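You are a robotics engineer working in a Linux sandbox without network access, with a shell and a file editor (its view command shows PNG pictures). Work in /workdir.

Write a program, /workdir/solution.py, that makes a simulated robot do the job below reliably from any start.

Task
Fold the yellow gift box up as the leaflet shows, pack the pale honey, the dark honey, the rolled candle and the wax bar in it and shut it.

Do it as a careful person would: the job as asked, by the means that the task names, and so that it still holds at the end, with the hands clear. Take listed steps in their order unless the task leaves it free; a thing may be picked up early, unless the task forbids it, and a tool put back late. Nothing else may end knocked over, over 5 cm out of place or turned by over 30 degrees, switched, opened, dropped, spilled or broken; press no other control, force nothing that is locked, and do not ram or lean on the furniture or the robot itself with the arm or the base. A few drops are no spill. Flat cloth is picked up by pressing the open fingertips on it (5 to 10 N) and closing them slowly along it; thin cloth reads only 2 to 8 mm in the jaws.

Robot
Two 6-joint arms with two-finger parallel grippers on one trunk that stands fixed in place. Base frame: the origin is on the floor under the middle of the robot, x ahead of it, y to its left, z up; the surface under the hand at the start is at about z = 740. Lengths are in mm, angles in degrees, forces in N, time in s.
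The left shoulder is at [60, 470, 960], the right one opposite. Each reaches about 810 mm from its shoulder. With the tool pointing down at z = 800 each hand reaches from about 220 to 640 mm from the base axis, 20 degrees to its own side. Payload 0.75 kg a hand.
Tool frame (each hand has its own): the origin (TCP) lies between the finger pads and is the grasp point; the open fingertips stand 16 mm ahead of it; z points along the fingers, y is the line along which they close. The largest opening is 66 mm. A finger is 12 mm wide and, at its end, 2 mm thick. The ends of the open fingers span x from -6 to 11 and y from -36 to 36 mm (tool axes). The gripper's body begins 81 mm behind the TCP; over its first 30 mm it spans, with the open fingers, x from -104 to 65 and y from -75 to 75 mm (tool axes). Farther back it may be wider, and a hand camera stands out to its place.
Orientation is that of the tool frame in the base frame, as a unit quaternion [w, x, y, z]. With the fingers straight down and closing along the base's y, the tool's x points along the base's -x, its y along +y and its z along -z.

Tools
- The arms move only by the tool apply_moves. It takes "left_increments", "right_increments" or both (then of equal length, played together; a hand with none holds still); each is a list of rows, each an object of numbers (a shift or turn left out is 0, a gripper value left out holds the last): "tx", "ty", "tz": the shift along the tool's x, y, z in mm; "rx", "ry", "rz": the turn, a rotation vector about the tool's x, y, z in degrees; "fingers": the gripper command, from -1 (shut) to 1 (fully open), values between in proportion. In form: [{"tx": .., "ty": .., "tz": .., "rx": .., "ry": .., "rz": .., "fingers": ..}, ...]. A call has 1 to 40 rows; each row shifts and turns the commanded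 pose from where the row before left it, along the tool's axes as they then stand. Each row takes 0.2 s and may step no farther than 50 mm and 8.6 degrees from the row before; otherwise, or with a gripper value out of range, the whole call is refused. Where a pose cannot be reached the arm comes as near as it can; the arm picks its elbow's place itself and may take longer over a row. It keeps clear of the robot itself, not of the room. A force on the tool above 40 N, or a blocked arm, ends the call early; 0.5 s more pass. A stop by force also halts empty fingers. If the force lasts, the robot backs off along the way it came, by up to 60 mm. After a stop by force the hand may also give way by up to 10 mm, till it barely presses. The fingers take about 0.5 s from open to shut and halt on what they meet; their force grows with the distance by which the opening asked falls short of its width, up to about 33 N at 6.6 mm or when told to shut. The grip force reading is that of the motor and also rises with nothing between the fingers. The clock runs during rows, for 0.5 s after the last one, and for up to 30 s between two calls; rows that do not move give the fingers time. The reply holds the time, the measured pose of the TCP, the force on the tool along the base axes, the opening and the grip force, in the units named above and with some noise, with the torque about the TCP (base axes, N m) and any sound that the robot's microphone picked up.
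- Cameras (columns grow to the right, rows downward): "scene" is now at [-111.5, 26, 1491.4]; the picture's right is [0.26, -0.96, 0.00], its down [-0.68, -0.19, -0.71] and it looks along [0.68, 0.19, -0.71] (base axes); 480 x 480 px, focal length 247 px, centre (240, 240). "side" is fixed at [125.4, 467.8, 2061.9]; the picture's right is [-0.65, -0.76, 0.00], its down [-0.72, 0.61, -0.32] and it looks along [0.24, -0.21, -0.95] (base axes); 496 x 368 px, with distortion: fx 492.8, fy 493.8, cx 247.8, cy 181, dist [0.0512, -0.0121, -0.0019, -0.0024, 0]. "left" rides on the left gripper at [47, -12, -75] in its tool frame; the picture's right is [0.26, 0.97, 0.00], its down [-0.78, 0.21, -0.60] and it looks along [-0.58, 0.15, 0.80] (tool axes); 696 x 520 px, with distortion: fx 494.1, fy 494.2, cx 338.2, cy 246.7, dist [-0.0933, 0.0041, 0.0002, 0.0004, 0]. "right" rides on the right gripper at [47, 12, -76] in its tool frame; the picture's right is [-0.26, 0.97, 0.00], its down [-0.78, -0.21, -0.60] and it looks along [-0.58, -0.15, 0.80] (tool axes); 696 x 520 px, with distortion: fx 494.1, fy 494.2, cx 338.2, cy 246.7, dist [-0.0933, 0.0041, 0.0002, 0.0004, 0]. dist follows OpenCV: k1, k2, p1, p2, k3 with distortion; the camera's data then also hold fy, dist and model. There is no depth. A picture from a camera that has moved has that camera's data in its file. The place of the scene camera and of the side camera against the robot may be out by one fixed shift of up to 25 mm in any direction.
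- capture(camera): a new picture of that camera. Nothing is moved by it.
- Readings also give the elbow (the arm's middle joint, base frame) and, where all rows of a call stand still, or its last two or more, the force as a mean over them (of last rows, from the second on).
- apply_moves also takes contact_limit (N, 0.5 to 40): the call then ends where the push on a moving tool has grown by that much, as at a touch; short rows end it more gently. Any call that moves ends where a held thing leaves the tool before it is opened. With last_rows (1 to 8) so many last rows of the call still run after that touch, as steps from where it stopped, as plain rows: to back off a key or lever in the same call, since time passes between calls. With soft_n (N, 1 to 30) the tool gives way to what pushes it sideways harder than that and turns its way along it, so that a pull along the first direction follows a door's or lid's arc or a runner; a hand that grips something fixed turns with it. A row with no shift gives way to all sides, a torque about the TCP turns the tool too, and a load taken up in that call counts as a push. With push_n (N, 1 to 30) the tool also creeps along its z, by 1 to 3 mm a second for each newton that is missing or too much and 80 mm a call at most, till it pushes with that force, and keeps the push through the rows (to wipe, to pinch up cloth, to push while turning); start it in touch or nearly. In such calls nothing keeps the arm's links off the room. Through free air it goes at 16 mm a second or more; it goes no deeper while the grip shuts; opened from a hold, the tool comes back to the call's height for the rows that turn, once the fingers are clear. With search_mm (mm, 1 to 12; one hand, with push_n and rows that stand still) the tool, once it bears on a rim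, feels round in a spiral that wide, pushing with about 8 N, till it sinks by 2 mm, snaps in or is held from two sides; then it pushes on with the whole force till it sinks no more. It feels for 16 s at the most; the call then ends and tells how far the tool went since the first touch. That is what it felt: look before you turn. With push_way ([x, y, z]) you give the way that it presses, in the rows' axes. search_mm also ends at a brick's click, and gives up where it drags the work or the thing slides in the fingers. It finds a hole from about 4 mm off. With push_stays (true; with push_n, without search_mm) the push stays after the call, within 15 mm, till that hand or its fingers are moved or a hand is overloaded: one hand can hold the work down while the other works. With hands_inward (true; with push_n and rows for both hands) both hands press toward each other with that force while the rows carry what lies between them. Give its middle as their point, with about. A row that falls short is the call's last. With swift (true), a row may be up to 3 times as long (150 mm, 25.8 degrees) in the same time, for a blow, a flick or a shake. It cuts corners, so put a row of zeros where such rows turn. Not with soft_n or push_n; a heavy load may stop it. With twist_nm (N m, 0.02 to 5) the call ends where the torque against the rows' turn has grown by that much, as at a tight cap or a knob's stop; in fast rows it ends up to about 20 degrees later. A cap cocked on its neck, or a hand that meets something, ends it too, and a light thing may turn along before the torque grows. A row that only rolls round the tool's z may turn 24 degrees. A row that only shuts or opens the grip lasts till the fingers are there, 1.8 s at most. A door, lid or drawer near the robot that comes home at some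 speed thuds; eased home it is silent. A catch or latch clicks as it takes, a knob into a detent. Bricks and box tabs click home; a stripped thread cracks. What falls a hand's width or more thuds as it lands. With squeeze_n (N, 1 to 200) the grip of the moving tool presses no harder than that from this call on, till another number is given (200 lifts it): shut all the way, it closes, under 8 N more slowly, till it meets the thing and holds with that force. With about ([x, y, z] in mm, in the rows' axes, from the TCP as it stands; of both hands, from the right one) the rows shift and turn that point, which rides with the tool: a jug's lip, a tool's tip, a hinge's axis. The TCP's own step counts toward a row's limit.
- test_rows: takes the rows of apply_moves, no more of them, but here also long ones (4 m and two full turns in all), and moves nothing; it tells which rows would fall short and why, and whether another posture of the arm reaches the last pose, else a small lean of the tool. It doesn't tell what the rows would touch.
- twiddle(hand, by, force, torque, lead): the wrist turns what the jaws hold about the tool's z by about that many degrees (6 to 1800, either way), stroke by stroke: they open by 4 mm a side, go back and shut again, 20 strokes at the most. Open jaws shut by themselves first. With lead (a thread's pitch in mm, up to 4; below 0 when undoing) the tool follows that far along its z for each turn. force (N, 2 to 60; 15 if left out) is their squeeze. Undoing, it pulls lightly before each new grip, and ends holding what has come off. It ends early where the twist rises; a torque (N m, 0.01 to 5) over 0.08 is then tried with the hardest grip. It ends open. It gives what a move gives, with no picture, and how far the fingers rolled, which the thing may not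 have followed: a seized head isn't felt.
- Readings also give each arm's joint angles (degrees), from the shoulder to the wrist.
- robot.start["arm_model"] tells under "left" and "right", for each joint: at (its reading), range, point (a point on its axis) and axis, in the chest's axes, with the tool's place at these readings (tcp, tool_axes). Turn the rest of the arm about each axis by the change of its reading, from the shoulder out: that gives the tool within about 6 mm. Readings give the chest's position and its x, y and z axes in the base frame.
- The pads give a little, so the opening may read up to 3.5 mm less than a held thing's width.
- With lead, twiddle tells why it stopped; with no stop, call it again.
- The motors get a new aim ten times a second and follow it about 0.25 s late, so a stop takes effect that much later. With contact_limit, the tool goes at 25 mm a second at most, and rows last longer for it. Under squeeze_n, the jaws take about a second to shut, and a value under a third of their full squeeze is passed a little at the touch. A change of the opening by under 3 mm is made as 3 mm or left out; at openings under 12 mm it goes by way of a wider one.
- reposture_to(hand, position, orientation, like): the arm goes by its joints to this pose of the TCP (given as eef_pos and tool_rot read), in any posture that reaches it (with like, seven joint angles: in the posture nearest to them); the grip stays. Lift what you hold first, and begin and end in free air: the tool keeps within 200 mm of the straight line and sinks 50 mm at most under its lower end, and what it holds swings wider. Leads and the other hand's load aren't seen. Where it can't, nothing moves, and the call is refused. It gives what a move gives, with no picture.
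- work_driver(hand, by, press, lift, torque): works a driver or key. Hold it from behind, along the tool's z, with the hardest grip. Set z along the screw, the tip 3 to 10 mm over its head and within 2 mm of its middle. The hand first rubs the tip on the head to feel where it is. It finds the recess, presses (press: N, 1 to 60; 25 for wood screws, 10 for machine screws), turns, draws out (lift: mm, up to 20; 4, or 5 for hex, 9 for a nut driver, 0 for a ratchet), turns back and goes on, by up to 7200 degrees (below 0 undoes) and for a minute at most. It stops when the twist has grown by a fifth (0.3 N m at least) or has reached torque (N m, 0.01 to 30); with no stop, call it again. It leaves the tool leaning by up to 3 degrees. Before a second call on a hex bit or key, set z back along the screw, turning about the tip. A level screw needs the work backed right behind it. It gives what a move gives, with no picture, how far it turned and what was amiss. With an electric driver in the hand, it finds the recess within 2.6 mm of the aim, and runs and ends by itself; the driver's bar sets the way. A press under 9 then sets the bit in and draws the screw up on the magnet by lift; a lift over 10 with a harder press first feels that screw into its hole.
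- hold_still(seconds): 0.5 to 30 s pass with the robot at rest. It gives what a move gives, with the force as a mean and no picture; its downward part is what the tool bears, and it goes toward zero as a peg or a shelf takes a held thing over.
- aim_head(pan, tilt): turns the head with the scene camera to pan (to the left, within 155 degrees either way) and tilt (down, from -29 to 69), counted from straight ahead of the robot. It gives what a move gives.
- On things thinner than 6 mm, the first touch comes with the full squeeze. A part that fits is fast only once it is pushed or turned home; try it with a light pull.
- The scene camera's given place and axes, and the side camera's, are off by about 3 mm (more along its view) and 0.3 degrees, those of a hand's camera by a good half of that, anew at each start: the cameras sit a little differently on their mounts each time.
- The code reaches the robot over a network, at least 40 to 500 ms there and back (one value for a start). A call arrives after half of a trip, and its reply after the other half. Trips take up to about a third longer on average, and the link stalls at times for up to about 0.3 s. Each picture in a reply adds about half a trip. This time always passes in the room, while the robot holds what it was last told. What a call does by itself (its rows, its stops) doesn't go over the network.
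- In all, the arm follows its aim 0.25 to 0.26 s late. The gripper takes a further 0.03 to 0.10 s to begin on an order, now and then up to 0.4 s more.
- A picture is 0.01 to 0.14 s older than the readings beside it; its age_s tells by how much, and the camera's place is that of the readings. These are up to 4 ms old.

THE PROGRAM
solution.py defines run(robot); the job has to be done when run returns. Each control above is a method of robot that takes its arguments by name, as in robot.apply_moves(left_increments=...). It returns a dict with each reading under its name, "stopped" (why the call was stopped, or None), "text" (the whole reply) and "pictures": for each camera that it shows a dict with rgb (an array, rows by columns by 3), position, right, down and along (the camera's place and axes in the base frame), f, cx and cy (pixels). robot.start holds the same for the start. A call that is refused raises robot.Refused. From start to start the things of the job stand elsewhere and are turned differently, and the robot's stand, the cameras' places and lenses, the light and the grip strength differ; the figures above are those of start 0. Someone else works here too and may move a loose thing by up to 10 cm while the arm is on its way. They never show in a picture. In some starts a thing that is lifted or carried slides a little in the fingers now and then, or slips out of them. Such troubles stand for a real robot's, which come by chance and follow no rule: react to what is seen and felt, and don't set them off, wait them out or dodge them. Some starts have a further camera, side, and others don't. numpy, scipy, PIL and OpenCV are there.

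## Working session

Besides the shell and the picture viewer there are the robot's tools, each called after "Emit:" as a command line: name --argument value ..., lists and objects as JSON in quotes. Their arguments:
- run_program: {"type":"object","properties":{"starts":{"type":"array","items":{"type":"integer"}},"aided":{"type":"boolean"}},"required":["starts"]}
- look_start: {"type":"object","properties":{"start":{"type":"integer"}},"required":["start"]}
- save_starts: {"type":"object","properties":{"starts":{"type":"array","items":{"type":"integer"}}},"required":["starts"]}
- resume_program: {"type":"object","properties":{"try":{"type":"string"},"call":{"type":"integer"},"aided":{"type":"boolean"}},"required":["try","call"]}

Start 0 reads:
clock: 0.0
left_eef_pos: [352.4, 227.0, 1047.2]
left_tool_rot: [-0.003, 0.0, 1.0, 0.004]
left_force: [0.2, 0.2, -0.9]
left_moment: [0.03, 0.02, 0.02]
left_gripper_width: 66.1
left_grasp_force: 0.0
left_joint angles: [39.8, 4.4, 0.0, 87.1, -0.1, 89.2, 39.7]
left_elbow: [123.0, 417.0, 1255.0]
right_eef_pos: [339.7, -101.9, 1030.3]
right_tool_rot: [-0.003, 0.0, 1.0, -0.006]
right_force: [-0.1, 0.0, 0.5]
right_moment: [0.02, 0.0, -0.01]
right_gripper_width: 66.1
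right_grasp_force: 0.0
right_joint angles: [52.8, 21.6, 0.0, 66.0, -0.1, 93.3, 52.7]
right_elbow: [160.1, -337.9, 1217.0]
chest position: [-0.0, 0.1, 960.2]
chest axes: [[1.0, 0.0, 0.0], [0.0, 1.0, 0.0], [0.0, 0.0, 1.0]]
head pan, tilt: [15.2, 45.0]
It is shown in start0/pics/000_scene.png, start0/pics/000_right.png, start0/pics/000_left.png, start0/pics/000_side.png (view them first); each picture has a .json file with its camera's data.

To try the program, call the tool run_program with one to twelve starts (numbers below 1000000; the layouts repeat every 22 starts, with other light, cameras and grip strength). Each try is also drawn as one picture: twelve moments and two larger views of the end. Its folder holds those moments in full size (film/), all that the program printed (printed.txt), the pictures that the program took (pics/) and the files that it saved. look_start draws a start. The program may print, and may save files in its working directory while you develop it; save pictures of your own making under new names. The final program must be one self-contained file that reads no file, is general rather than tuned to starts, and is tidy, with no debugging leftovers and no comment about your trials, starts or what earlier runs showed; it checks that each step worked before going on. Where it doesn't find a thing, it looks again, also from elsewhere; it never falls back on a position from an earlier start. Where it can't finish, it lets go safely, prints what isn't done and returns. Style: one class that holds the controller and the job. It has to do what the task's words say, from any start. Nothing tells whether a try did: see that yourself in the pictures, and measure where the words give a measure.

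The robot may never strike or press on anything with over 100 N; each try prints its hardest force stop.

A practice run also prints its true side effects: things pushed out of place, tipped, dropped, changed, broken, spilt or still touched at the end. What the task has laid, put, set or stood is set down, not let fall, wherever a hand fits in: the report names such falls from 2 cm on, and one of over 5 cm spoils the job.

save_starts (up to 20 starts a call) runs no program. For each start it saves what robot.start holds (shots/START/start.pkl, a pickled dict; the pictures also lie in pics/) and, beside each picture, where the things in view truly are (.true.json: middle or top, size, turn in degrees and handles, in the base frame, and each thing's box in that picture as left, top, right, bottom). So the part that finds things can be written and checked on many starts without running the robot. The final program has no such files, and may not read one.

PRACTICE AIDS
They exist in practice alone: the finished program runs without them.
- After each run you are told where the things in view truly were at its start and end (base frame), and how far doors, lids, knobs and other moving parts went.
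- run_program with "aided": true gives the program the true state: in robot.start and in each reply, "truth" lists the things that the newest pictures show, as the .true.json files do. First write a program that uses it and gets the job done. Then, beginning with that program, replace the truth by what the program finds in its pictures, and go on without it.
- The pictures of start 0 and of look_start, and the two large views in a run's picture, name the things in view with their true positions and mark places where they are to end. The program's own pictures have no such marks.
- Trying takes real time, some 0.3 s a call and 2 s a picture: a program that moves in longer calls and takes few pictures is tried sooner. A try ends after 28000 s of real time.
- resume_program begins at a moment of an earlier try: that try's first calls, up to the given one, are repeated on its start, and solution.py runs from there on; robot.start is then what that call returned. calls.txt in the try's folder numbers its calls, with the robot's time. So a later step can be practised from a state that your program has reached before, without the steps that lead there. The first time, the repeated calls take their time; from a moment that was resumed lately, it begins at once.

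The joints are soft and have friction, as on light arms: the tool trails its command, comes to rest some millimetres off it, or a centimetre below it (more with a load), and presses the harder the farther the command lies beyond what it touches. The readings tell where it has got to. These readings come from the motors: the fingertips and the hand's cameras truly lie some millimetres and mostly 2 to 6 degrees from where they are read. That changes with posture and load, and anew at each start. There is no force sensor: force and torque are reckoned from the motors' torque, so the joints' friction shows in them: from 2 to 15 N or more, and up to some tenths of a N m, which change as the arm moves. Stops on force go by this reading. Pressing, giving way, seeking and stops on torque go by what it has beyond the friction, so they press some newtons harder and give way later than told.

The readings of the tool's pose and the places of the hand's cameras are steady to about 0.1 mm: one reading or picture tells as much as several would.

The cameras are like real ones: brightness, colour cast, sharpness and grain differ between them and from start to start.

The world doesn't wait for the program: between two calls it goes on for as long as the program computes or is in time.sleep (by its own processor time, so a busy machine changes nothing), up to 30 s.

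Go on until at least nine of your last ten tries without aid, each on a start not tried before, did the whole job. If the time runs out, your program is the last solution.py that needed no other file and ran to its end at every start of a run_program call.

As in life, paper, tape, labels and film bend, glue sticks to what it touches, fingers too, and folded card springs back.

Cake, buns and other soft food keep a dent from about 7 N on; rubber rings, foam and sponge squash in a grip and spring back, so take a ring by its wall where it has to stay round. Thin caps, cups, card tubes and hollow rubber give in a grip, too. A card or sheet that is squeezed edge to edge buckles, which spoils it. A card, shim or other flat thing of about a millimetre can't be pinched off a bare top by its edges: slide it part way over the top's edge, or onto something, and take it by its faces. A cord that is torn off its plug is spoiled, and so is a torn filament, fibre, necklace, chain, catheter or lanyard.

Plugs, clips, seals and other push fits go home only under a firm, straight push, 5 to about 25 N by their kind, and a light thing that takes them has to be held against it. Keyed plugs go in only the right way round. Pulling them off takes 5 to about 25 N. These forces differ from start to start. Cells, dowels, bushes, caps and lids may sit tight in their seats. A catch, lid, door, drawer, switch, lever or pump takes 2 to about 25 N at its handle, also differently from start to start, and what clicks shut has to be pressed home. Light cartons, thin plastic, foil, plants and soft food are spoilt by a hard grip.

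```bash
cd /workdir; ls -laR . | head -50; cat start0/pics/*.json | head -150
```

```text
.:
total 16
drwxr-xr-x  4 agent agent 4096 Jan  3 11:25 .
drwxr-xr-x 22 root  root  4096 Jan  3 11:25 ..
drwxr-xr-x  2 agent agent 4096 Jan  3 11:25 pics
drwxr-xr-x  3 agent agent 4096 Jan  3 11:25 start0

./pics:
total 8
drwxr-xr-x 2 agent agent 4096 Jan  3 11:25 .
drwxr-xr-x 4 agent agent 4096 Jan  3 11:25 ..

./start0:
total 12
drwxr-xr-x 3 agent agent 4096 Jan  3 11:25 .
drwxr-xr-x 4 agent agent 4096 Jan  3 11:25 ..
drwxr-xr-x 2 agent agent 4096 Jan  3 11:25 pics

./start0/pics:
total 1624
drwxr-xr-x 2 agent agent   4096 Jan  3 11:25 .
drwxr-xr-x 3 agent agent   4096 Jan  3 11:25 ..
-rw-r--r-- 1 agent agent    273 Jan  1  1970 000_left.json
-rw-r--r-- 1 agent agent 471360 Jan  1  1970 000_left.png
-rw-r--r-- 1 agent agent    276 Jan  1  1970 000_right.json
-rw-r--r-- 1 agent agent 473658 Jan  1  1970 000_right.png
-rw-r--r-- 1 agent agent    194 Jan  1  1970 000_scene.json
-rw-r--r-- 1 agent agent 369719 Jan  1  1970 000_scene.png
-rw-r--r-- 1 agent agent    276 Jan  1  1970 000_side.json
-rw-r--r-- 1 agent agent 313016 Jan  1  1970 000_side.png
{"position": [305.5, 213.4, 1122.4], "right": [-0.2566, 0.9665, 0.0103], "down": [0.7805, 0.2009, 0.592], "along": [0.5701, 0.1599, -0.8059], "f": 494.1, "cx": 338.2, "cy": 246.7, "fy": 494.2, "dist": [-0.0933, 0.0041, 0.0002, 0.0004, 0], "model": "radial", "age_s": 0.053}{"position": [293.6, -89.4, 1104.9], "right": [0.2547, 0.9669, -0.0136], "down": [0.7811, -0.1974, 0.5925], "along": [0.5702, -0.1615, -0.8055], "f": 494.1, "cx": 338.2, "cy": 246.7, "fy": 494.2, "dist": [-0.0933, 0.0041, 0.0002, 0.0004, 0], "model": "radial", "age_s": 0.048}{"position": [-111.5, 26.0, 1491.4], "right": [0.2629, -0.9648, 0.0], "down": [-0.6821, -0.1859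, -0.7072], "along": [0.6823, 0.186, -0.707], "f": 246.7, "cx": 240.0, "cy": 240.0, "age_s": 0.053}{"position": [125.4, 467.8, 2061.9], "right": [-0.649, -0.7608, 0.0], "down": [-0.7207, 0.6148, -0.3204], "along": [0.2437, -0.2079, -0.9473], "f": 492.8, "cx": 247.8, "cy": 181.0, "fy": 493.8, "dist": [0.0512, -0.0121, -0.0019, -0.0024, 0], "model": "radial", "age_s": 0.041}
```

View /workdir/start0/pics/000_scene.png

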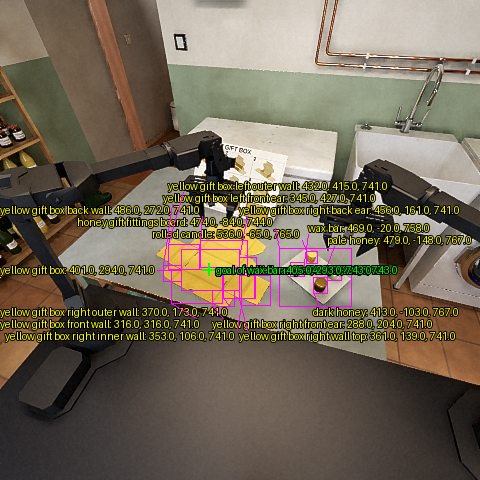

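View /workdir/start0/pics/000_right.png

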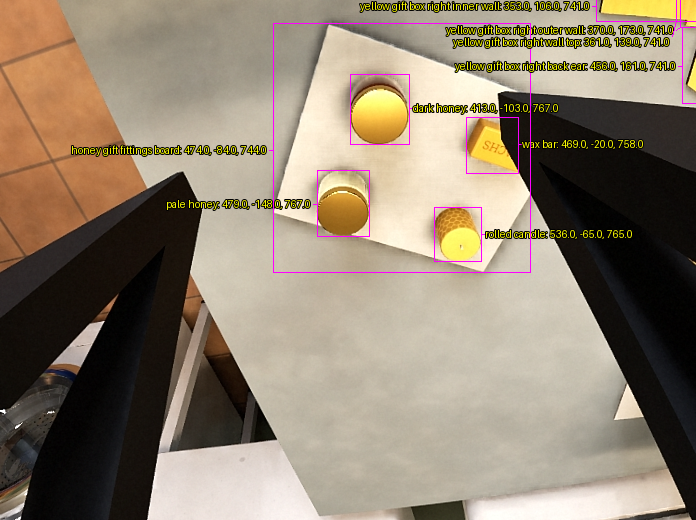

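View /workdir/start0/pics/000_left.png

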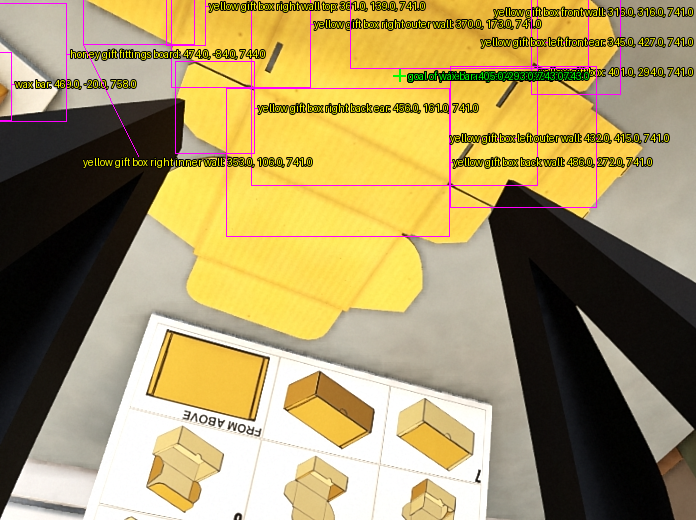

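View /workdir/start0/pics/000_side.png

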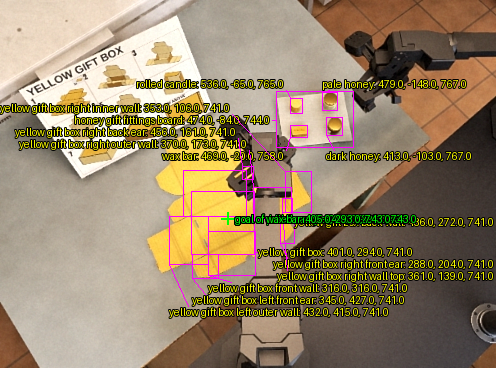

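Emit:
save_starts --starts '[0,1,2,3,4,5,6,7,8,9,10,11,12,13,14,15,16,17,18,19]'

```text
shots/0: start.pkl, pics/000_scene.true.json, pics/000_right.true.json, pics/000_left.true.json, pics/000_side.true.json
shots/1: start.pkl, pics/000_scene.true.json, pics/000_right.true.json, pics/000_left.true.json, pics/000_side.true.json
shots/2: start.pkl, pics/000_scene.true.json, pics/000_right.true.json, pics/000_left.true.json, pics/000_side.true.json
shots/3: start.pkl, pics/000_scene.true.json, pics/000_right.true.json, pics/000_left.true.json, pics/000_side.true.json
shots/4: start.pkl, pics/000_scene.true.json, pics/000_right.true.json, pics/000_left.true.json, pics/000_side.true.json
shots/5: start.pkl, pics/000_scene.true.json, pics/000_right.true.json, pics/000_left.true.json, pics/000_side.true.json
shots/6: start.pkl, pics/000_scene.true.json, pics/000_right.true.json, pics/000_left.true.json, pics/000_side.true.json
shots/7: start.pkl, pics/000_scene.true.json, pics/000_right.true.json, pics/000_left.true.json, pics/000_side.true.json
shots/8: start.pkl, pics/000_scene.true.json, pics/000_right.true.json, pics/000_left.true.json, pics/000_side.true.json
shots/9: start.pkl, pics/000_scene.true.json, pics/000_right.true.json, pics/000_left.true.json, pics/000_side.true.json
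shots/10: start.pkl, pics/000_scene.true.json, pics/000_right.true.json, pics/000_left.true.json, pics/000_side.true.json
shots/11: start.pkl, pics/000_scene.true.json, pics/000_right.true.json, pics/000_left.true.json, pics/000_side.true.json
shots/12: start.pkl, pics/000_scene.true.json, pics/000_right.true.json, pics/000_left.true.json, pics/000_side.true.json
shots/13: start.pkl, pics/000_scene.true.json, pics/000_right.true.json, pics/000_left.true.json, pics/000_side.true.json
shots/14: start.pkl, pics/000_scene.true.json, pics/000_right.true.json, pics/000_left.true.json, pics/000_side.true.json
shots/15: start.pkl, pics/000_scene.true.json, pics/000_right.true.json, pics/000_left.true.json, pics/000_side.true.json
shots/16: start.pkl, pics/000_scene.true.json, pics/000_right.true.json, pics/000_left.true.json, pics/000_side.true.json
shots/17: start.pkl, pics/000_scene.true.json, pics/000_right.true.json, pics/000_left.true.json, pics/000_side.true.json
shots/18: start.pkl, pics/000_scene.true.json, pics/000_right.true.json, pics/000_left.true.json, pics/000_side.true.json
shots/19: start.pkl, pics/000_scene.true.json, pics/000_right.true.json, pics/000_left.true.json, pics/000_side.true.json
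```

```bash
cd /workdir; ls shots shots/0 shots/0/pics; cat shots/0/pics/*scene.true.json; nproc; free -g; python3 -c "import sys; print(sys.version)"; pip list 2>/dev/null
```

```text
shots:
0
1
10
11
12
13
14
15
16
17
18
19
2
3
4
5
6
7
8
9

shots/0:
pics
start.pkl

shots/0/pics:
000_left.json
000_left.png
000_left.true.json
000_right.json
000_right.png
000_right.true.json
000_scene.json
000_scene.png
000_scene.true.json
000_side.json
000_side.png
000_side.true.json
{"time_s": 0.0, "things": [{"name": "yellow gift box", "centre": [401.0, 294.0, 741.0], "size": [186.0, 113.0, 3.0], "yaw": -104.0, "tilt": 0, "foot_top_z": [740.0, 743.0], "box": [181, 249, 239, 290]}, {"name": "pale honey", "centre": [479.0, -148.0, 767.0], "size": [40.0, 40.0, 39.0], "yaw": 146.0, "tilt": 0, "foot_top_z": [748.0, 787.0], "box": [327, 265, 341, 280]}, {"name": "yellow gift box inside", "top": [405.0, 293.0, 743.0], "size": [142.0, 86.0], "yaw": -104.0}, {"name": "dark honey", "centre": [413.0, -103.0, 767.0], "size": [40.0, 40.0, 39.0], "yaw": 146.0, "tilt": 0, "foot_top_z": [748.0, 787.0], "box": [313, 277, 327, 293]}, {"name": "rolled candle", "centre": [536.0, -65.0, 765.0], "size": [32.0, 32.0, 34.0], "yaw": 146.0, "tilt": 0, "foot_top_z": [748.0, 782.0], "box": [306, 251, 317, 263]}, {"name": "wax bar", "centre": [469.0, -20.0, 758.0], "size": [44.0, 26.0, 20.0], "yaw": -124.0, "tilt": 0, "foot_top_z": [748.0, 768.0], "box": [290, 262, 304, 276]}, {"name": "yellow gift box right outer wall", "centre": [370.0, 173.0, 741.0], "moves": "turns", "axis": [-0.97, 0.25, 0.0], "pivot": [378.0, 204.0, 741.0], "now": -0.0, "shut_open": [90.0, 0.0], "box": [223, 268, 254, 298]}, {"name": "yellow gift box right front ear", "centre": [288.0, 204.0, 741.0], "handles": [[287.0, 185.0, 741.0]], "moves":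 "turns", "axis": [-0.97, 0.25, 0.0], "pivot": [293.0, 229.0, 741.0], "now": -0.0, "shut_open": [90.0, 0.0], "box": [212, 290, 234, 306]}, {"name": "honey gift fittings board", "centre": [474.0, -84.0, 744.0], "size": [160.0, 200.0, 8.0], "yaw": 146.0, "tilt": 0, "foot_top_z": [740.0, 748.0], "box": [279, 248, 351, 306]}, {"name": "yellow gift box right wall top", "centre": [361.0, 139.0, 741.0], "moves": "turns", "axis": [-0.97, 0.25, 0.0], "pivot": [362.0, 143.0, 741.0], "now": 0.0, "shut_open": [90.0, 0.0], "box": [239, 275, 255, 298]}, {"name": "yellow gift box front wall", "centre": [316.0, 316.0, 741.0], "moves": "turns", "axis": [0.25, 0.97, 0.0], "pivot": [346.0, 308.0, 741.0], "now": 0.0, "shut_open": [90.0, 0.0], "box": [171, 269, 222, 303]}, {"name": "yellow gift box right back ear", "centre": [456.0, 161.0, 741.0], "handles": [[448.0, 144.0, 741.0]], "moves": "turns", "axis": [-0.97, 0.25, 0.0], "pivot": [465.0, 185.0, 741.0], "now": 0.0, "shut_open": [90.0, 0.0], "box": [239, 257, 256, 272]}, {"name": "yellow gift box right inner wall", "centre": [353.0, 106.0, 741.0], "handles": [[347.0, 84.0, 741.0]], "moves": "turns", "axis": [-0.97, 0.25, 0.0], "pivot": [360.0, 136.0, 741.0], "now": 0.0, "shut_open": [90.0, 0.0], "box": [241, 275, 270, 305]}, {"name": "yellow gift box back wall", "centre": [486.0, 272.0, 741.0], "moves": "turns", "axis": [-0.25, -0.97, 0.0], "pivot": [456.0, 280.0, 741.0], "now": -0.0, "shut_open": [90.0, 0.0], "box": [200, 240, 247, 267]}, {"name": "yellow gift box left front ear", "centre": [345.0, 427.0, 741.0], "handles": [[354.0, 445.0, 741.0]], "moves": "turns", "axis": [0.97, -0.25, 0.0], "pivot": [337.0, 403.0, 741.0], "now": -0.0, "shut_open": [90.0, 0.0], "box": [163, 265, 181, 281]}, {"name": "yellow gift box left outer wall",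 "centre": [432.0, 415.0, 741.0], "moves": "turns", "axis": [0.97, -0.25, 0.0], "pivot": [424.0, 385.0, 741.0], "now": -0.0, "shut_open": [90.0, 0.0], "box": [168, 244, 199, 269]}]}2
               total        used        free      shared  buff/cache   available
Mem:               3           0           3           0           0           3
Swap:              0           0           0
3.13.15 (main, Aug  5 2026, 12:25:43) [GCC 15.3.0]
```

```bash
cd /workdir; python3 -c "
import numpy, scipy, cv2, PIL; print(numpy.__version__, scipy.__version__, cv2.__version__, PIL.__version__)
import pickle, json, glob
s=pickle.load(open('shots/0/start.pkl','rb'))
for k,v in s.items():
    if k!='pictures': print(k, ':', v)
for k,v in s['pictures'].items(): print(k, {a:(b if a!='rgb' else b.shape) for a,b in v.items()})
"
python3 - <<'E'
import json,glob
for i in range(20):
    T={}
    for f in glob.glob(f'/workdir/shots/{i}/pics/*.true.json'):
        for t in json.load(open(f))['things']: T[t['name']]=t
    print(i)
    for n,t in T.items():
        if 'moves' not in t: print('   ',n,t.get('centre',t.get('top')),t['size'],t['yaw'])
E
```

```text
2.3.5 1.16.1 4.12.0 12.3.0
stopped : None
text : clock: 0.0
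left_eef_pos: [352.4, 227.0, 1047.2]
left_tool_rot: [-0.003, 0.0, 1.0, 0.004]
left_force: [0.2, 0.2, -0.9]
left_moment: [0.03, 0.02, 0.02]
left_gripper_width: 66.1
left_grasp_force: 0.0
left_joint angles: [39.8, 4.4, 0.0, 87.1, -0.1, 89.2, 39.7]
left_elbow: [123.0, 417.0, 1255.0]
right_eef_pos: [339.7, -101.9, 1030.3]
right_tool_rot: [-0.003, 0.0, 1.0, -0.006]
right_force: [-0.1, 0.0, 0.5]
right_moment: [0.02, 0.0, -0.01]
right_gripper_width: 66.1
right_grasp_force: 0.0
right_joint angles: [52.8, 21.6, 0.0, 66.0, -0.1, 93.3, 52.7]
right_elbow: [160.1, -337.9, 1217.0]
chest position: [-0.0, 0.1, 960.2]
chest axes: [[1.0, 0.0, 0.0], [0.0, 1.0, 0.0], [0.0, 0.0, 1.0]]
head pan, tilt: [15.2, 45.0]
clock : 0.0
left_eef_pos : [352.4, 227.0, 1047.2]
left_tool_rot : [-0.003, 0.0, 1.0, 0.004]
left_force : [0.2, 0.2, -0.9]
left_moment : [0.03, 0.02, 0.02]
left_gripper_width : 66.1
left_grasp_force : 0.0
left_joint angles : [39.8, 4.4, 0.0, 87.1, -0.1, 89.2, 39.7]
left_elbow : [123.0, 417.0, 1255.0]
right_eef_pos : [339.7, -101.9, 1030.3]
right_tool_rot : [-0.003, 0.0, 1.0, -0.006]
right_force : [-0.1, 0.0, 0.5]
right_moment : [0.02, 0.0, -0.01]
right_gripper_width : 66.1
right_grasp_force : 0.0
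right_joint angles : [52.8, 21.6, 0.0, 66.0, -0.1, 93.3, 52.7]
right_elbow : [160.1, -337.9, 1217.0]
chest position : [-0.0, 0.1, 960.2]
chest axes : [[1.0, 0.0, 0.0], [0.0, 1.0, 0.0], [0.0, 0.0, 1.0]]
head pan, tilt : [15.2, 45.0]
arm_model : {'left': {'at': [39.79, 4.38, 0.0, 87.08, -0.06, 89.18, 39.73], 'range': [[-175.0, 175.0], [-104.0, 70.0], [0.0, 0.0], [2.0, 178.0], [-175.0, 175.0], [-105.0, 126.0], [-175.0, 175.0]], 'point': [[60.0, 470.0, -48.0], [60.0, 470.0, 0.0], [60.0, 470.0, 0.0], [123.2, 417.3, 294.6], [276.9, 289.4, 289.5], [353.7, 225.4, 286.9], [352.9, 226.3, 182.2]], 'axis': [[0.0, 0.0, -1.0], [0.6399, 0.7684, 0.0], [0.0, 0.0, 0.0], [0.6399, 0.7684, 0.0], [-0.7682, 0.6397, 0.0255], [0.64, 0.7684, 0.001], [0.008, -0.008, 0.9999]], 'slides': [False, False, False, False, False, False, False], 'tcp': [352.2, 227.0, 87.2], 'tool_axes': [[-1.0, 0.0002, 0.0072], [0.0002, 1.0, 0.008], [-0.0072, 0.008, -0.9999]]}, 'right': {'at': [52.82, 21.57, 0.0, 65.96, -0.05, 93.33, 52.74], 'range': [[-175.0, 175.0], [-104.0, 70.0], [0.0, 0.0], [2.0, 178.0], [-175.0, 175.0], [-105.0, 126.0], [-175.0, 175.0]], 'point': [[60.0, -470.0, -48.1], [60.0, -470.0, 0.0], [60.0, -470.0, 0.0], [160.1, -338.0, 257.1], [280.9, -178.8, 265.8], [341.3, -99.2, 270.1], [340.4, -100.6, 165.3]], 'axis': [[0.0, 0.0, 1.0], [-0.7967, 0.6044, 0.0], [0.0, 0.0, 0.0], [-0.7967, 0.6044, 0.0], [0.6038, 0.7959, 0.0432], [-0.7967, 0.6044, -0.0009], [-0.0083, -0.0125, -0.9999]], 'slides': [False, False, False, False, False, False, False], 'tcp': [339.7, -101.7, 70.3], 'tool_axes': [[-1.0, -0.0004, 0.0075], [-0.0004, 0.9999, -0.0125], [-0.0075, -0.0125, -0.9999]]}}
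scene {'position': array([-111.5,   26. , 1491.4]), 'right': array([ 0.2629, -0.9648,  0.    ]), 'down': array([-0.6821, -0.1859, -0.7072]), 'along': array([ 0.6823,  0.186 , -0.707 ]), 'f': 246.7, 'cx': 240.0, 'cy': 240.0, 'age_s': 0.053, 'rgb': (480, 480, 3)}
right {'position': array([ 293.6,  -89.4, 1104.9]), 'right': array([ 0.2547,  0.9669, -0.0136]), 'down': array([ 0.7811, -0.1974,  0.5925]), 'along': array([ 0.5702, -0.1615, -0.8055]), 'f': 494.1, 'cx': 338.2, 'cy': 246.7, 'fy': 494.2, 'dist': array([-0.0933,  0.0041,  0.0002,  0.0004,  0.    ]), 'model': 'radial', 'age_s': 0.048, 'rgb': (520, 696, 3)}
left {'position': array([ 305.5,  213.4, 1122.4]), 'right': array([-0.2566,  0.9665,  0.0103]), 'down': array([0.7805, 0.2009, 0.592 ]), 'along': array([ 0.5701,  0.1599, -0.8059]), 'f': 494.1, 'cx': 338.2, 'cy': 246.7, 'fy': 494.2, 'dist': array([-0.0933,  0.0041,  0.0002,  0.0004,  0.    ]), 'model': 'radial', 'age_s': 0.053, 'rgb': (520, 696, 3)}
side {'position': array([ 125.4,  467.8, 2061.9]), 'right': array([-0.649 , -0.7608,  0.    ]), 'down': array([-0.7207,  0.6148, -0.3204]), 'along': array([ 0.2437, -0.2079, -0.9473]), 'f': 492.8, 'cx': 247.8, 'cy': 181.0, 'fy': 493.8, 'dist': array([ 0.0512, -0.0121, -0.0019, -0.0024,  0.    ]), 'model': 'radial', 'age_s': 0.041, 'rgb': (368, 496, 3)}
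0
    yellow gift box [401.0, 294.0, 741.0] [186.0, 113.0, 3.0] -104.0
    pale honey [479.0, -148.0, 767.0] [40.0, 40.0, 39.0] 146.0
    yellow gift box inside [405.0, 293.0, 743.0] [142.0, 86.0] -104.0
    dark honey [413.0, -103.0, 767.0] [40.0, 40.0, 39.0] 146.0
    rolled candle [536.0, -65.0, 765.0] [32.0, 32.0, 34.0] 146.0
    wax bar [469.0, -20.0, 758.0] [44.0, 26.0, 20.0] -124.0
    honey gift fittings board [474.0, -84.0, 744.0] [160.0, 200.0, 8.0] 146.0
1
    yellow gift box [454.0, 288.0, 741.0] [186.0, 113.0, 3.0] -70.0
    pale honey [541.0, -100.0, 767.0] [40.0, 40.0, 39.0] 132.0
    yellow gift box inside [457.0, 289.0, 743.0] [142.0, 86.0] -70.0
    dark honey [487.0, -41.0, 767.0] [40.0, 40.0, 39.0] 132.0
    rolled candle [615.0, -33.0, 765.0] [32.0, 32.0, 34.0] 132.0
    wax bar [561.0, 27.0, 758.0] [44.0, 26.0, 20.0] -138.0
    honey gift fittings board [551.0, -37.0, 744.0] [160.0, 200.0, 8.0] 132.0
2
    yellow gift box [405.0, 415.0, 741.0] [186.0, 113.0, 3.0] -115.0
    pale honey [422.0, -77.0, 767.0] [40.0, 40.0, 39.0] 123.0
    yellow gift box inside [409.0, 413.0, 743.0] [142.0, 86.0] -115.0
    dark honey [379.0, -9.0, 767.0] [40.0, 40.0, 39.0] 123.0
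    rolled candle [506.0, -23.0, 765.0] [32.0, 32.0, 34.0] 123.0
    wax bar [463.0, 44.0, 758.0] [44.0, 26.0, 20.0] -147.0
3
    yellow gift box [286.0, 341.0, 741.0] [186.0, 113.0, 3.0] -94.0
    pale honey [434.0, -50.0, 767.0] [40.0, 40.0, 39.0] -141.0
    yellow gift box inside [290.0, 341.0, 743.0] [142.0, 86.0] -94.0
    dark honey [372.0, -100.0, 767.0] [40.0, 40.0, 39.0] -141.0
    rolled candle [372.0, 28.0, 765.0] [32.0, 32.0, 34.0] -141.0
    wax bar [309.0, -22.0, 758.0] [44.0, 26.0, 20.0] -51.0
    honey gift fittings board [372.0, -36.0, 744.0] [160.0, 200.0, 8.0] -141.0
4
    yellow gift box [367.0, 288.0, 741.0] [186.0, 113.0, 3.0] -77.0
    pale honey [381.0, -34.0, 767.0] [40.0, 40.0, 39.0] -16.0
    yellow gift box inside [371.0, 289.0, 743.0] [142.0, 86.0] -77.0
    dark honey [457.0, -57.0, 767.0] [40.0, 40.0, 39.0] -16.0
    rolled candle [352.0, -130.0, 765.0] [32.0, 32.0, 34.0] -16.0
    wax bar [429.0, -152.0, 758.0] [44.0, 26.0, 20.0] 74.0
    honey gift fittings board [405.0, -93.0, 744.0] [160.0, 200.0, 8.0] -16.0
5
    yellow gift box [292.0, 275.0, 741.0] [186.0, 113.0, 3.0] -77.0
    pale honey [395.0, -36.0, 767.0] [40.0, 40.0, 39.0] -20.0
    yellow gift box inside [296.0, 276.0, 743.0] [142.0, 86.0] -77.0
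    dark honey [470.0, -64.0, 767.0] [40.0, 40.0, 39.0] -20.0
    rolled candle [360.0, -130.0, 765.0] [32.0, 32.0, 34.0] -20.0
    wax bar [435.0, -158.0, 758.0] [44.0, 26.0, 20.0] 70.0
6
    yellow gift box [331.0, 348.0, 741.0] [186.0, 113.0, 3.0] -90.0
    pale honey [558.0, -2.0, 767.0] [40.0, 40.0, 39.0] -149.0
    yellow gift box inside [335.0, 348.0, 743.0] [142.0, 86.0] -90.0
    dark honey [490.0, -44.0, 767.0] [40.0, 40.0, 39.0] -149.0
    rolled candle [506.0, 83.0, 765.0] [32.0, 32.0, 34.0] -149.0
    wax bar [438.0, 41.0, 758.0] [44.0, 26.0, 20.0] -59.0
7
    yellow gift box [424.0, 284.0, 741.0] [186.0, 113.0, 3.0] -112.0
    pale honey [380.0, -136.0, 767.0] [40.0, 40.0, 39.0] 44.0
    yellow gift box inside [428.0, 283.0, 743.0] [142.0, 86.0] -112.0
    dark honey [437.0, -80.0, 767.0] [40.0, 40.0, 39.0] 44.0
    rolled candle [449.0, -208.0, 765.0] [32.0, 32.0, 34.0] 44.0
    wax bar [507.0, -152.0, 758.0] [44.0, 26.0, 20.0] 134.0
    honey gift fittings board [443.0, -144.0, 744.0] [160.0, 200.0, 8.0] 44.0
8
    yellow gift box [294.0, 208.0, 741.0] [186.0, 113.0, 3.0] -104.0
    pale honey [323.0, -226.0, 767.0] [40.0, 40.0, 39.0] 141.0
    yellow gift box inside [298.0, 207.0, 743.0] [142.0, 86.0] -104.0
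    dark honey [261.0, -176.0, 767.0] [40.0, 40.0, 39.0] 141.0
    rolled candle [386.0, -149.0, 765.0] [32.0, 32.0, 34.0] 141.0
    wax bar [324.0, -98.0, 758.0] [44.0, 26.0, 20.0] -129.0
    honey gift fittings board [324.0, -162.0, 744.0] [160.0, 200.0, 8.0] 141.0
9
    yellow gift box [430.0, 183.0, 741.0] [186.0, 113.0, 3.0] -51.0
    pale honey [467.0, -192.0, 767.0] [40.0, 40.0, 39.0] 167.0
    yellow gift box inside [433.0, 186.0, 743.0] [142.0, 86.0] -51.0
    dark honey [389.0, -175.0, 767.0] [40.0, 40.0, 39.0] 167.0
    rolled candle [489.0, -94.0, 765.0] [32.0, 32.0, 34.0] 167.0
    wax bar [411.0, -77.0, 758.0] [44.0, 26.0, 20.0] -103.0
    honey gift fittings board [439.0, -135.0, 744.0] [160.0, 200.0, 8.0] 167.0
10
    yellow gift box [414.0, 263.0, 741.0] [186.0, 113.0, 3.0] -83.0
    pale honey [378.0, -225.0, 767.0] [40.0, 40.0, 39.0] 167.0
    yellow gift box inside [418.0, 264.0, 743.0] [142.0, 86.0] -83.0
    dark honey [300.0, -207.0, 767.0] [40.0, 40.0, 39.0] 167.0
    rolled candle [401.0, -128.0, 765.0] [32.0, 32.0, 34.0] 167.0
    wax bar [323.0, -110.0, 758.0] [44.0, 26.0, 20.0] -103.0
    honey gift fittings board [350.0, -168.0, 744.0] [160.0, 200.0, 8.0] 167.0
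11
    yellow gift box [353.0, 105.0, 741.0] [186.0, 113.0, 3.0] -113.0
    pale honey [261.0, -206.0, 767.0] [40.0, 40.0, 39.0] 21.0
    yellow gift box inside [357.0, 103.0, 743.0] [142.0, 86.0] -113.0
    dark honey [335.0, -177.0, 767.0] [40.0, 40.0, 39.0] 21.0
    rolled candle [297.0, -299.0, 765.0] [32.0, 32.0, 34.0] 21.0
    wax bar [372.0, -270.0, 758.0] [44.0, 26.0, 20.0] 111.0
    honey gift fittings board [316.0, -238.0, 744.0] [160.0, 200.0, 8.0] 21.0
12
    yellow gift box [378.0, 288.0, 741.0] [186.0, 113.0, 3.0] -119.0
    pale honey [481.0, -50.0, 767.0] [40.0, 40.0, 39.0] -45.0
    yellow gift box inside [381.0, 286.0, 743.0] [142.0, 86.0] -119.0
    dark honey [538.0, -107.0, 767.0] [40.0, 40.0, 39.0] -45.0
    rolled candle [410.0, -120.0, 765.0] [32.0, 32.0, 34.0] -45.0
    wax bar [466.0, -177.0, 758.0] [44.0, 26.0, 20.0] 45.0
13
    yellow gift box [350.0, 410.0, 741.0] [186.0, 113.0, 3.0] -90.0
    pale honey [466.0, -78.0, 767.0] [40.0, 40.0, 39.0] 154.0
    yellow gift box inside [354.0, 410.0, 743.0] [142.0, 86.0] -90.0
    dark honey [395.0, -43.0, 767.0] [40.0, 40.0, 39.0] 154.0
    rolled candle [511.0, 12.0, 765.0] [32.0, 32.0, 34.0] 154.0
    wax bar [439.0, 47.0, 758.0] [44.0, 26.0, 20.0] -116.0
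14
    yellow gift box [303.0, 407.0, 741.0] [186.0, 113.0, 3.0] -73.0
    pale honey [386.0, -12.0, 767.0] [40.0, 40.0, 39.0] 152.0
    yellow gift box inside [307.0, 408.0, 743.0] [142.0, 86.0] -73.0
    dark honey [315.0, 25.0, 767.0] [40.0, 40.0, 39.0] 152.0
    rolled candle [433.0, 76.0, 765.0] [32.0, 32.0, 34.0] 152.0
    wax bar [362.0, 113.0, 758.0] [44.0, 26.0, 20.0] -118.0
    honey gift fittings board [374.0, 50.0, 744.0] [160.0, 200.0, 8.0] 152.0
15
    yellow gift box [251.0, 295.0, 741.0] [186.0, 113.0, 3.0] -94.0
    pale honey [392.0, -135.0, 767.0] [40.0, 40.0, 39.0] 67.0
    yellow gift box inside [255.0, 295.0, 743.0] [142.0, 86.0] -94.0
    dark honey [423.0, -61.0, 767.0] [40.0, 40.0, 39.0] 67.0
    rolled candle [484.0, -173.0, 765.0] [32.0, 32.0, 34.0] 67.0
    wax bar [515.0, -100.0, 758.0] [44.0, 26.0, 20.0] 157.0
    honey gift leaflet [656.0, 288.0, 873.0] [420.0, 193.0, 265.0] -75.0
16
    yellow gift box [364.0, 250.0, 741.0] [186.0, 113.0, 3.0] -49.0
    pale honey [561.0, -34.0, 767.0] [40.0, 40.0, 39.0] -94.0
    yellow gift box inside [367.0, 253.0, 743.0] [142.0, 86.0] -49.0
    dark honey [555.0, -114.0, 767.0] [40.0, 40.0, 39.0] -94.0
    rolled candle [461.0, -27.0, 765.0] [32.0, 32.0, 34.0] -94.0
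    wax bar [455.0, -106.0, 758.0] [44.0, 26.0, 20.0] -4.0
    honey gift fittings board [508.0, -70.0, 744.0] [160.0, 200.0, 8.0] -94.0
17
    yellow gift box [380.0, 300.0, 741.0] [186.0, 113.0, 3.0] -84.0
    pale honey [529.0, 19.0, 767.0] [40.0, 40.0, 39.0] -34.0
    yellow gift box inside [384.0, 300.0, 743.0] [142.0, 86.0] -84.0
    dark honey [596.0, -26.0, 767.0] [40.0, 40.0, 39.0] -34.0
    rolled candle [474.0, -65.0, 765.0] [32.0, 32.0, 34.0] -34.0
    wax bar [540.0, -109.0, 758.0] [44.0, 26.0, 20.0] 56.0
18
    yellow gift box [402.0, 237.0, 741.0] [186.0, 113.0, 3.0] -69.0
    pale honey [388.0, -67.0, 767.0] [40.0, 40.0, 39.0] -39.0
    yellow gift box inside [406.0, 238.0, 743.0] [142.0, 86.0] -69.0
    dark honey [450.0, -118.0, 767.0] [40.0, 40.0, 39.0] -39.0
    rolled candle [325.0, -145.0, 765.0] [32.0, 32.0, 34.0] -39.0
    wax bar [387.0, -195.0, 758.0] [44.0, 26.0, 20.0] 51.0
19
    yellow gift box [265.0, 338.0, 741.0] [186.0, 113.0, 3.0] -73.0
    pale honey [363.0, -104.0, 767.0] [40.0, 40.0, 39.0] 69.0
    yellow gift box inside [269.0, 339.0, 743.0] [142.0, 86.0] -73.0
    dark honey [392.0, -29.0, 767.0] [40.0, 40.0, 39.0] 69.0
    rolled candle [457.0, -139.0, 765.0] [32.0, 32.0, 34.0] 69.0
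    wax bar [485.0, -64.0, 758.0] [44.0, 26.0, 20.0] 159.0
    honey gift leaflet [686.0, 349.0, 873.0] [420.0, 193.0, 265.0] -80.0
```

View /workdir/shots/0/pics/000_left.png

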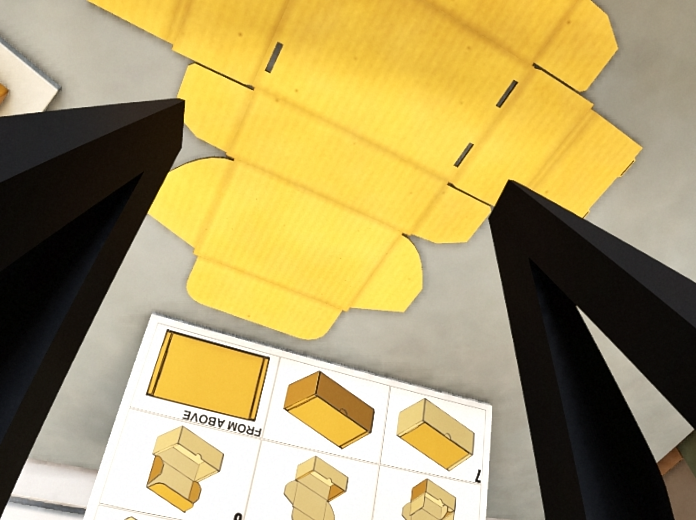

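View /workdir/shots/0/pics/000_side.png

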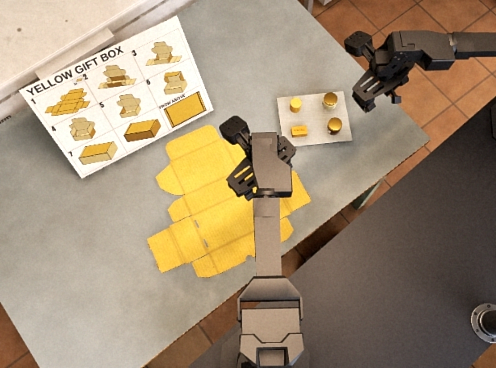

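```bash
cd /workdir; mkdir -p v; python3 - <<'E'
import json,glob,cv2,numpy as np
P={}
for i in range(20):
    T={}
    for f in glob.glob(f'/workdir/shots/{i}/pics/*.true.json'):
        for t in json.load(open(f))['things']: T[t['name']]=t
    b=T['yellow gift box']; c=np.array(b['centre']); a=np.radians(b['yaw']+90)
    R=np.array([[np.cos(a),-np.sin(a),0],[np.sin(a),np.cos(a),0],[0,0,1]])
    for n,t in T.items():
        if 'moves' in t:
            P.setdefault(n,[]).append(np.r_[R.T@(np.array(t['centre'])-c), R.T@(np.array(t['pivot'])-c), R.T@np.array(t['axis']), t['shut_open'], (R.T@(np.array(t['handles'][0])-c) if 'handles' in t else [np.nan]*3)])
np.set_printoptions(precision=1,suppress=True,linewidth=200)
for n,v in P.items(): print(n,len(v),np.mean(v,0))
ims=[cv2.imread(f'shots/{i}/pics/000_scene.png') for i in range(12)]
cv2.imwrite('v/a.png',np.vstack([np.hstack(ims[r*4:r*4+4]) for r in range(3)]))
ims=[cv2.resize(cv2.imread(f'shots/{i}/pics/000_left.png'),(480,360)) for i in range(16)]
cv2.imwrite('v/b.png',np.vstack([np.hstack(ims[r*4:r*4+4]) for r in range(4)]))
E
```

```text
yellow gift box right outer wall 16 [  -0.  -125.     0.     0.   -93.3    0.    -1.     0.     0.    90.     0.     nan    nan    nan]
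yellow gift box right front ear 12 [ -86.6 -115.1    0.   -88.7  -89.9    0.    -1.     0.     0.    90.     0.   -82.9 -134.3    0. ]
yellow gift box right wall top 13 [   0.2 -159.8    0.     0.1 -156.2    0.    -1.     0.     0.    90.     0.     nan    nan    nan]
yellow gift box front wall 13 [-87.7   0.2   0.  -56.5   0.    0.    0.    1.    0.   90.    0.    nan   nan   nan]
yellow gift box right back ear 18 [  86.8 -114.7    0.    89.   -89.7    0.    -1.    -0.     0.    90.     0.    83.  -134.2    0. ]
yellow gift box right inner wall 12 [   0.3 -194.     0.     0.2 -163.2    0.    -1.    -0.     0.    90.     0.     0.2 -217.4    0. ]
yellow gift box back wall 20 [88.1  0.   0.  56.6  0.   0.  -0.  -1.   0.  90.   0.   nan  nan  nan]
yellow gift box left front ear 9 [-86.8 115.    0.  -88.6  89.9   0.    1.   -0.    0.   90.    0.  -82.9 134.5   0. ]
yellow gift box left outer wall 17 [ -0.1 125.1   0.   -0.1  93.4   0.    1.   -0.    0.   90.    0.    nan   nan   nan]
yellow gift box left wall top 7 [ -0.2 160.1   0.    0.  156.4   0.    1.   -0.    0.   90.    0.    nan   nan   nan]
yellow gift box left back ear 12 [ 86.7 115.3   0.   88.7  90.2   0.    1.    0.    0.   90.    0.   82.8 134.4   0. ]
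yellow gift box lid 12 [174.5   0.4   0.  119.5   0.3   0.    0.   -1.    0.   90.    0.    nan   nan   nan]
yellow gift box left lid wing 8 [174.7 105.4   0.  172.8  82.2   0.    1.    0.    0.   90.    0.  186.2 128.3   0. ]
yellow gift box right lid wing 10 [ 175.1 -104.8    0.   173.   -81.5    0.    -1.    -0.     0.    90.     0.   186.7 -127.6    0. ]
yellow gift box tuck flap 6 [257.2   0.7   0.  229.1   0.6   0.    0.   -1.    0.   90.    0.  277.3   0.7   0. ]
yellow gift box left inner wall 2 [  1.3 194.1   0.    1.1 163.3   0.    1.   -0.    0.   90.    0.    1.1 217.4   0. ]
```

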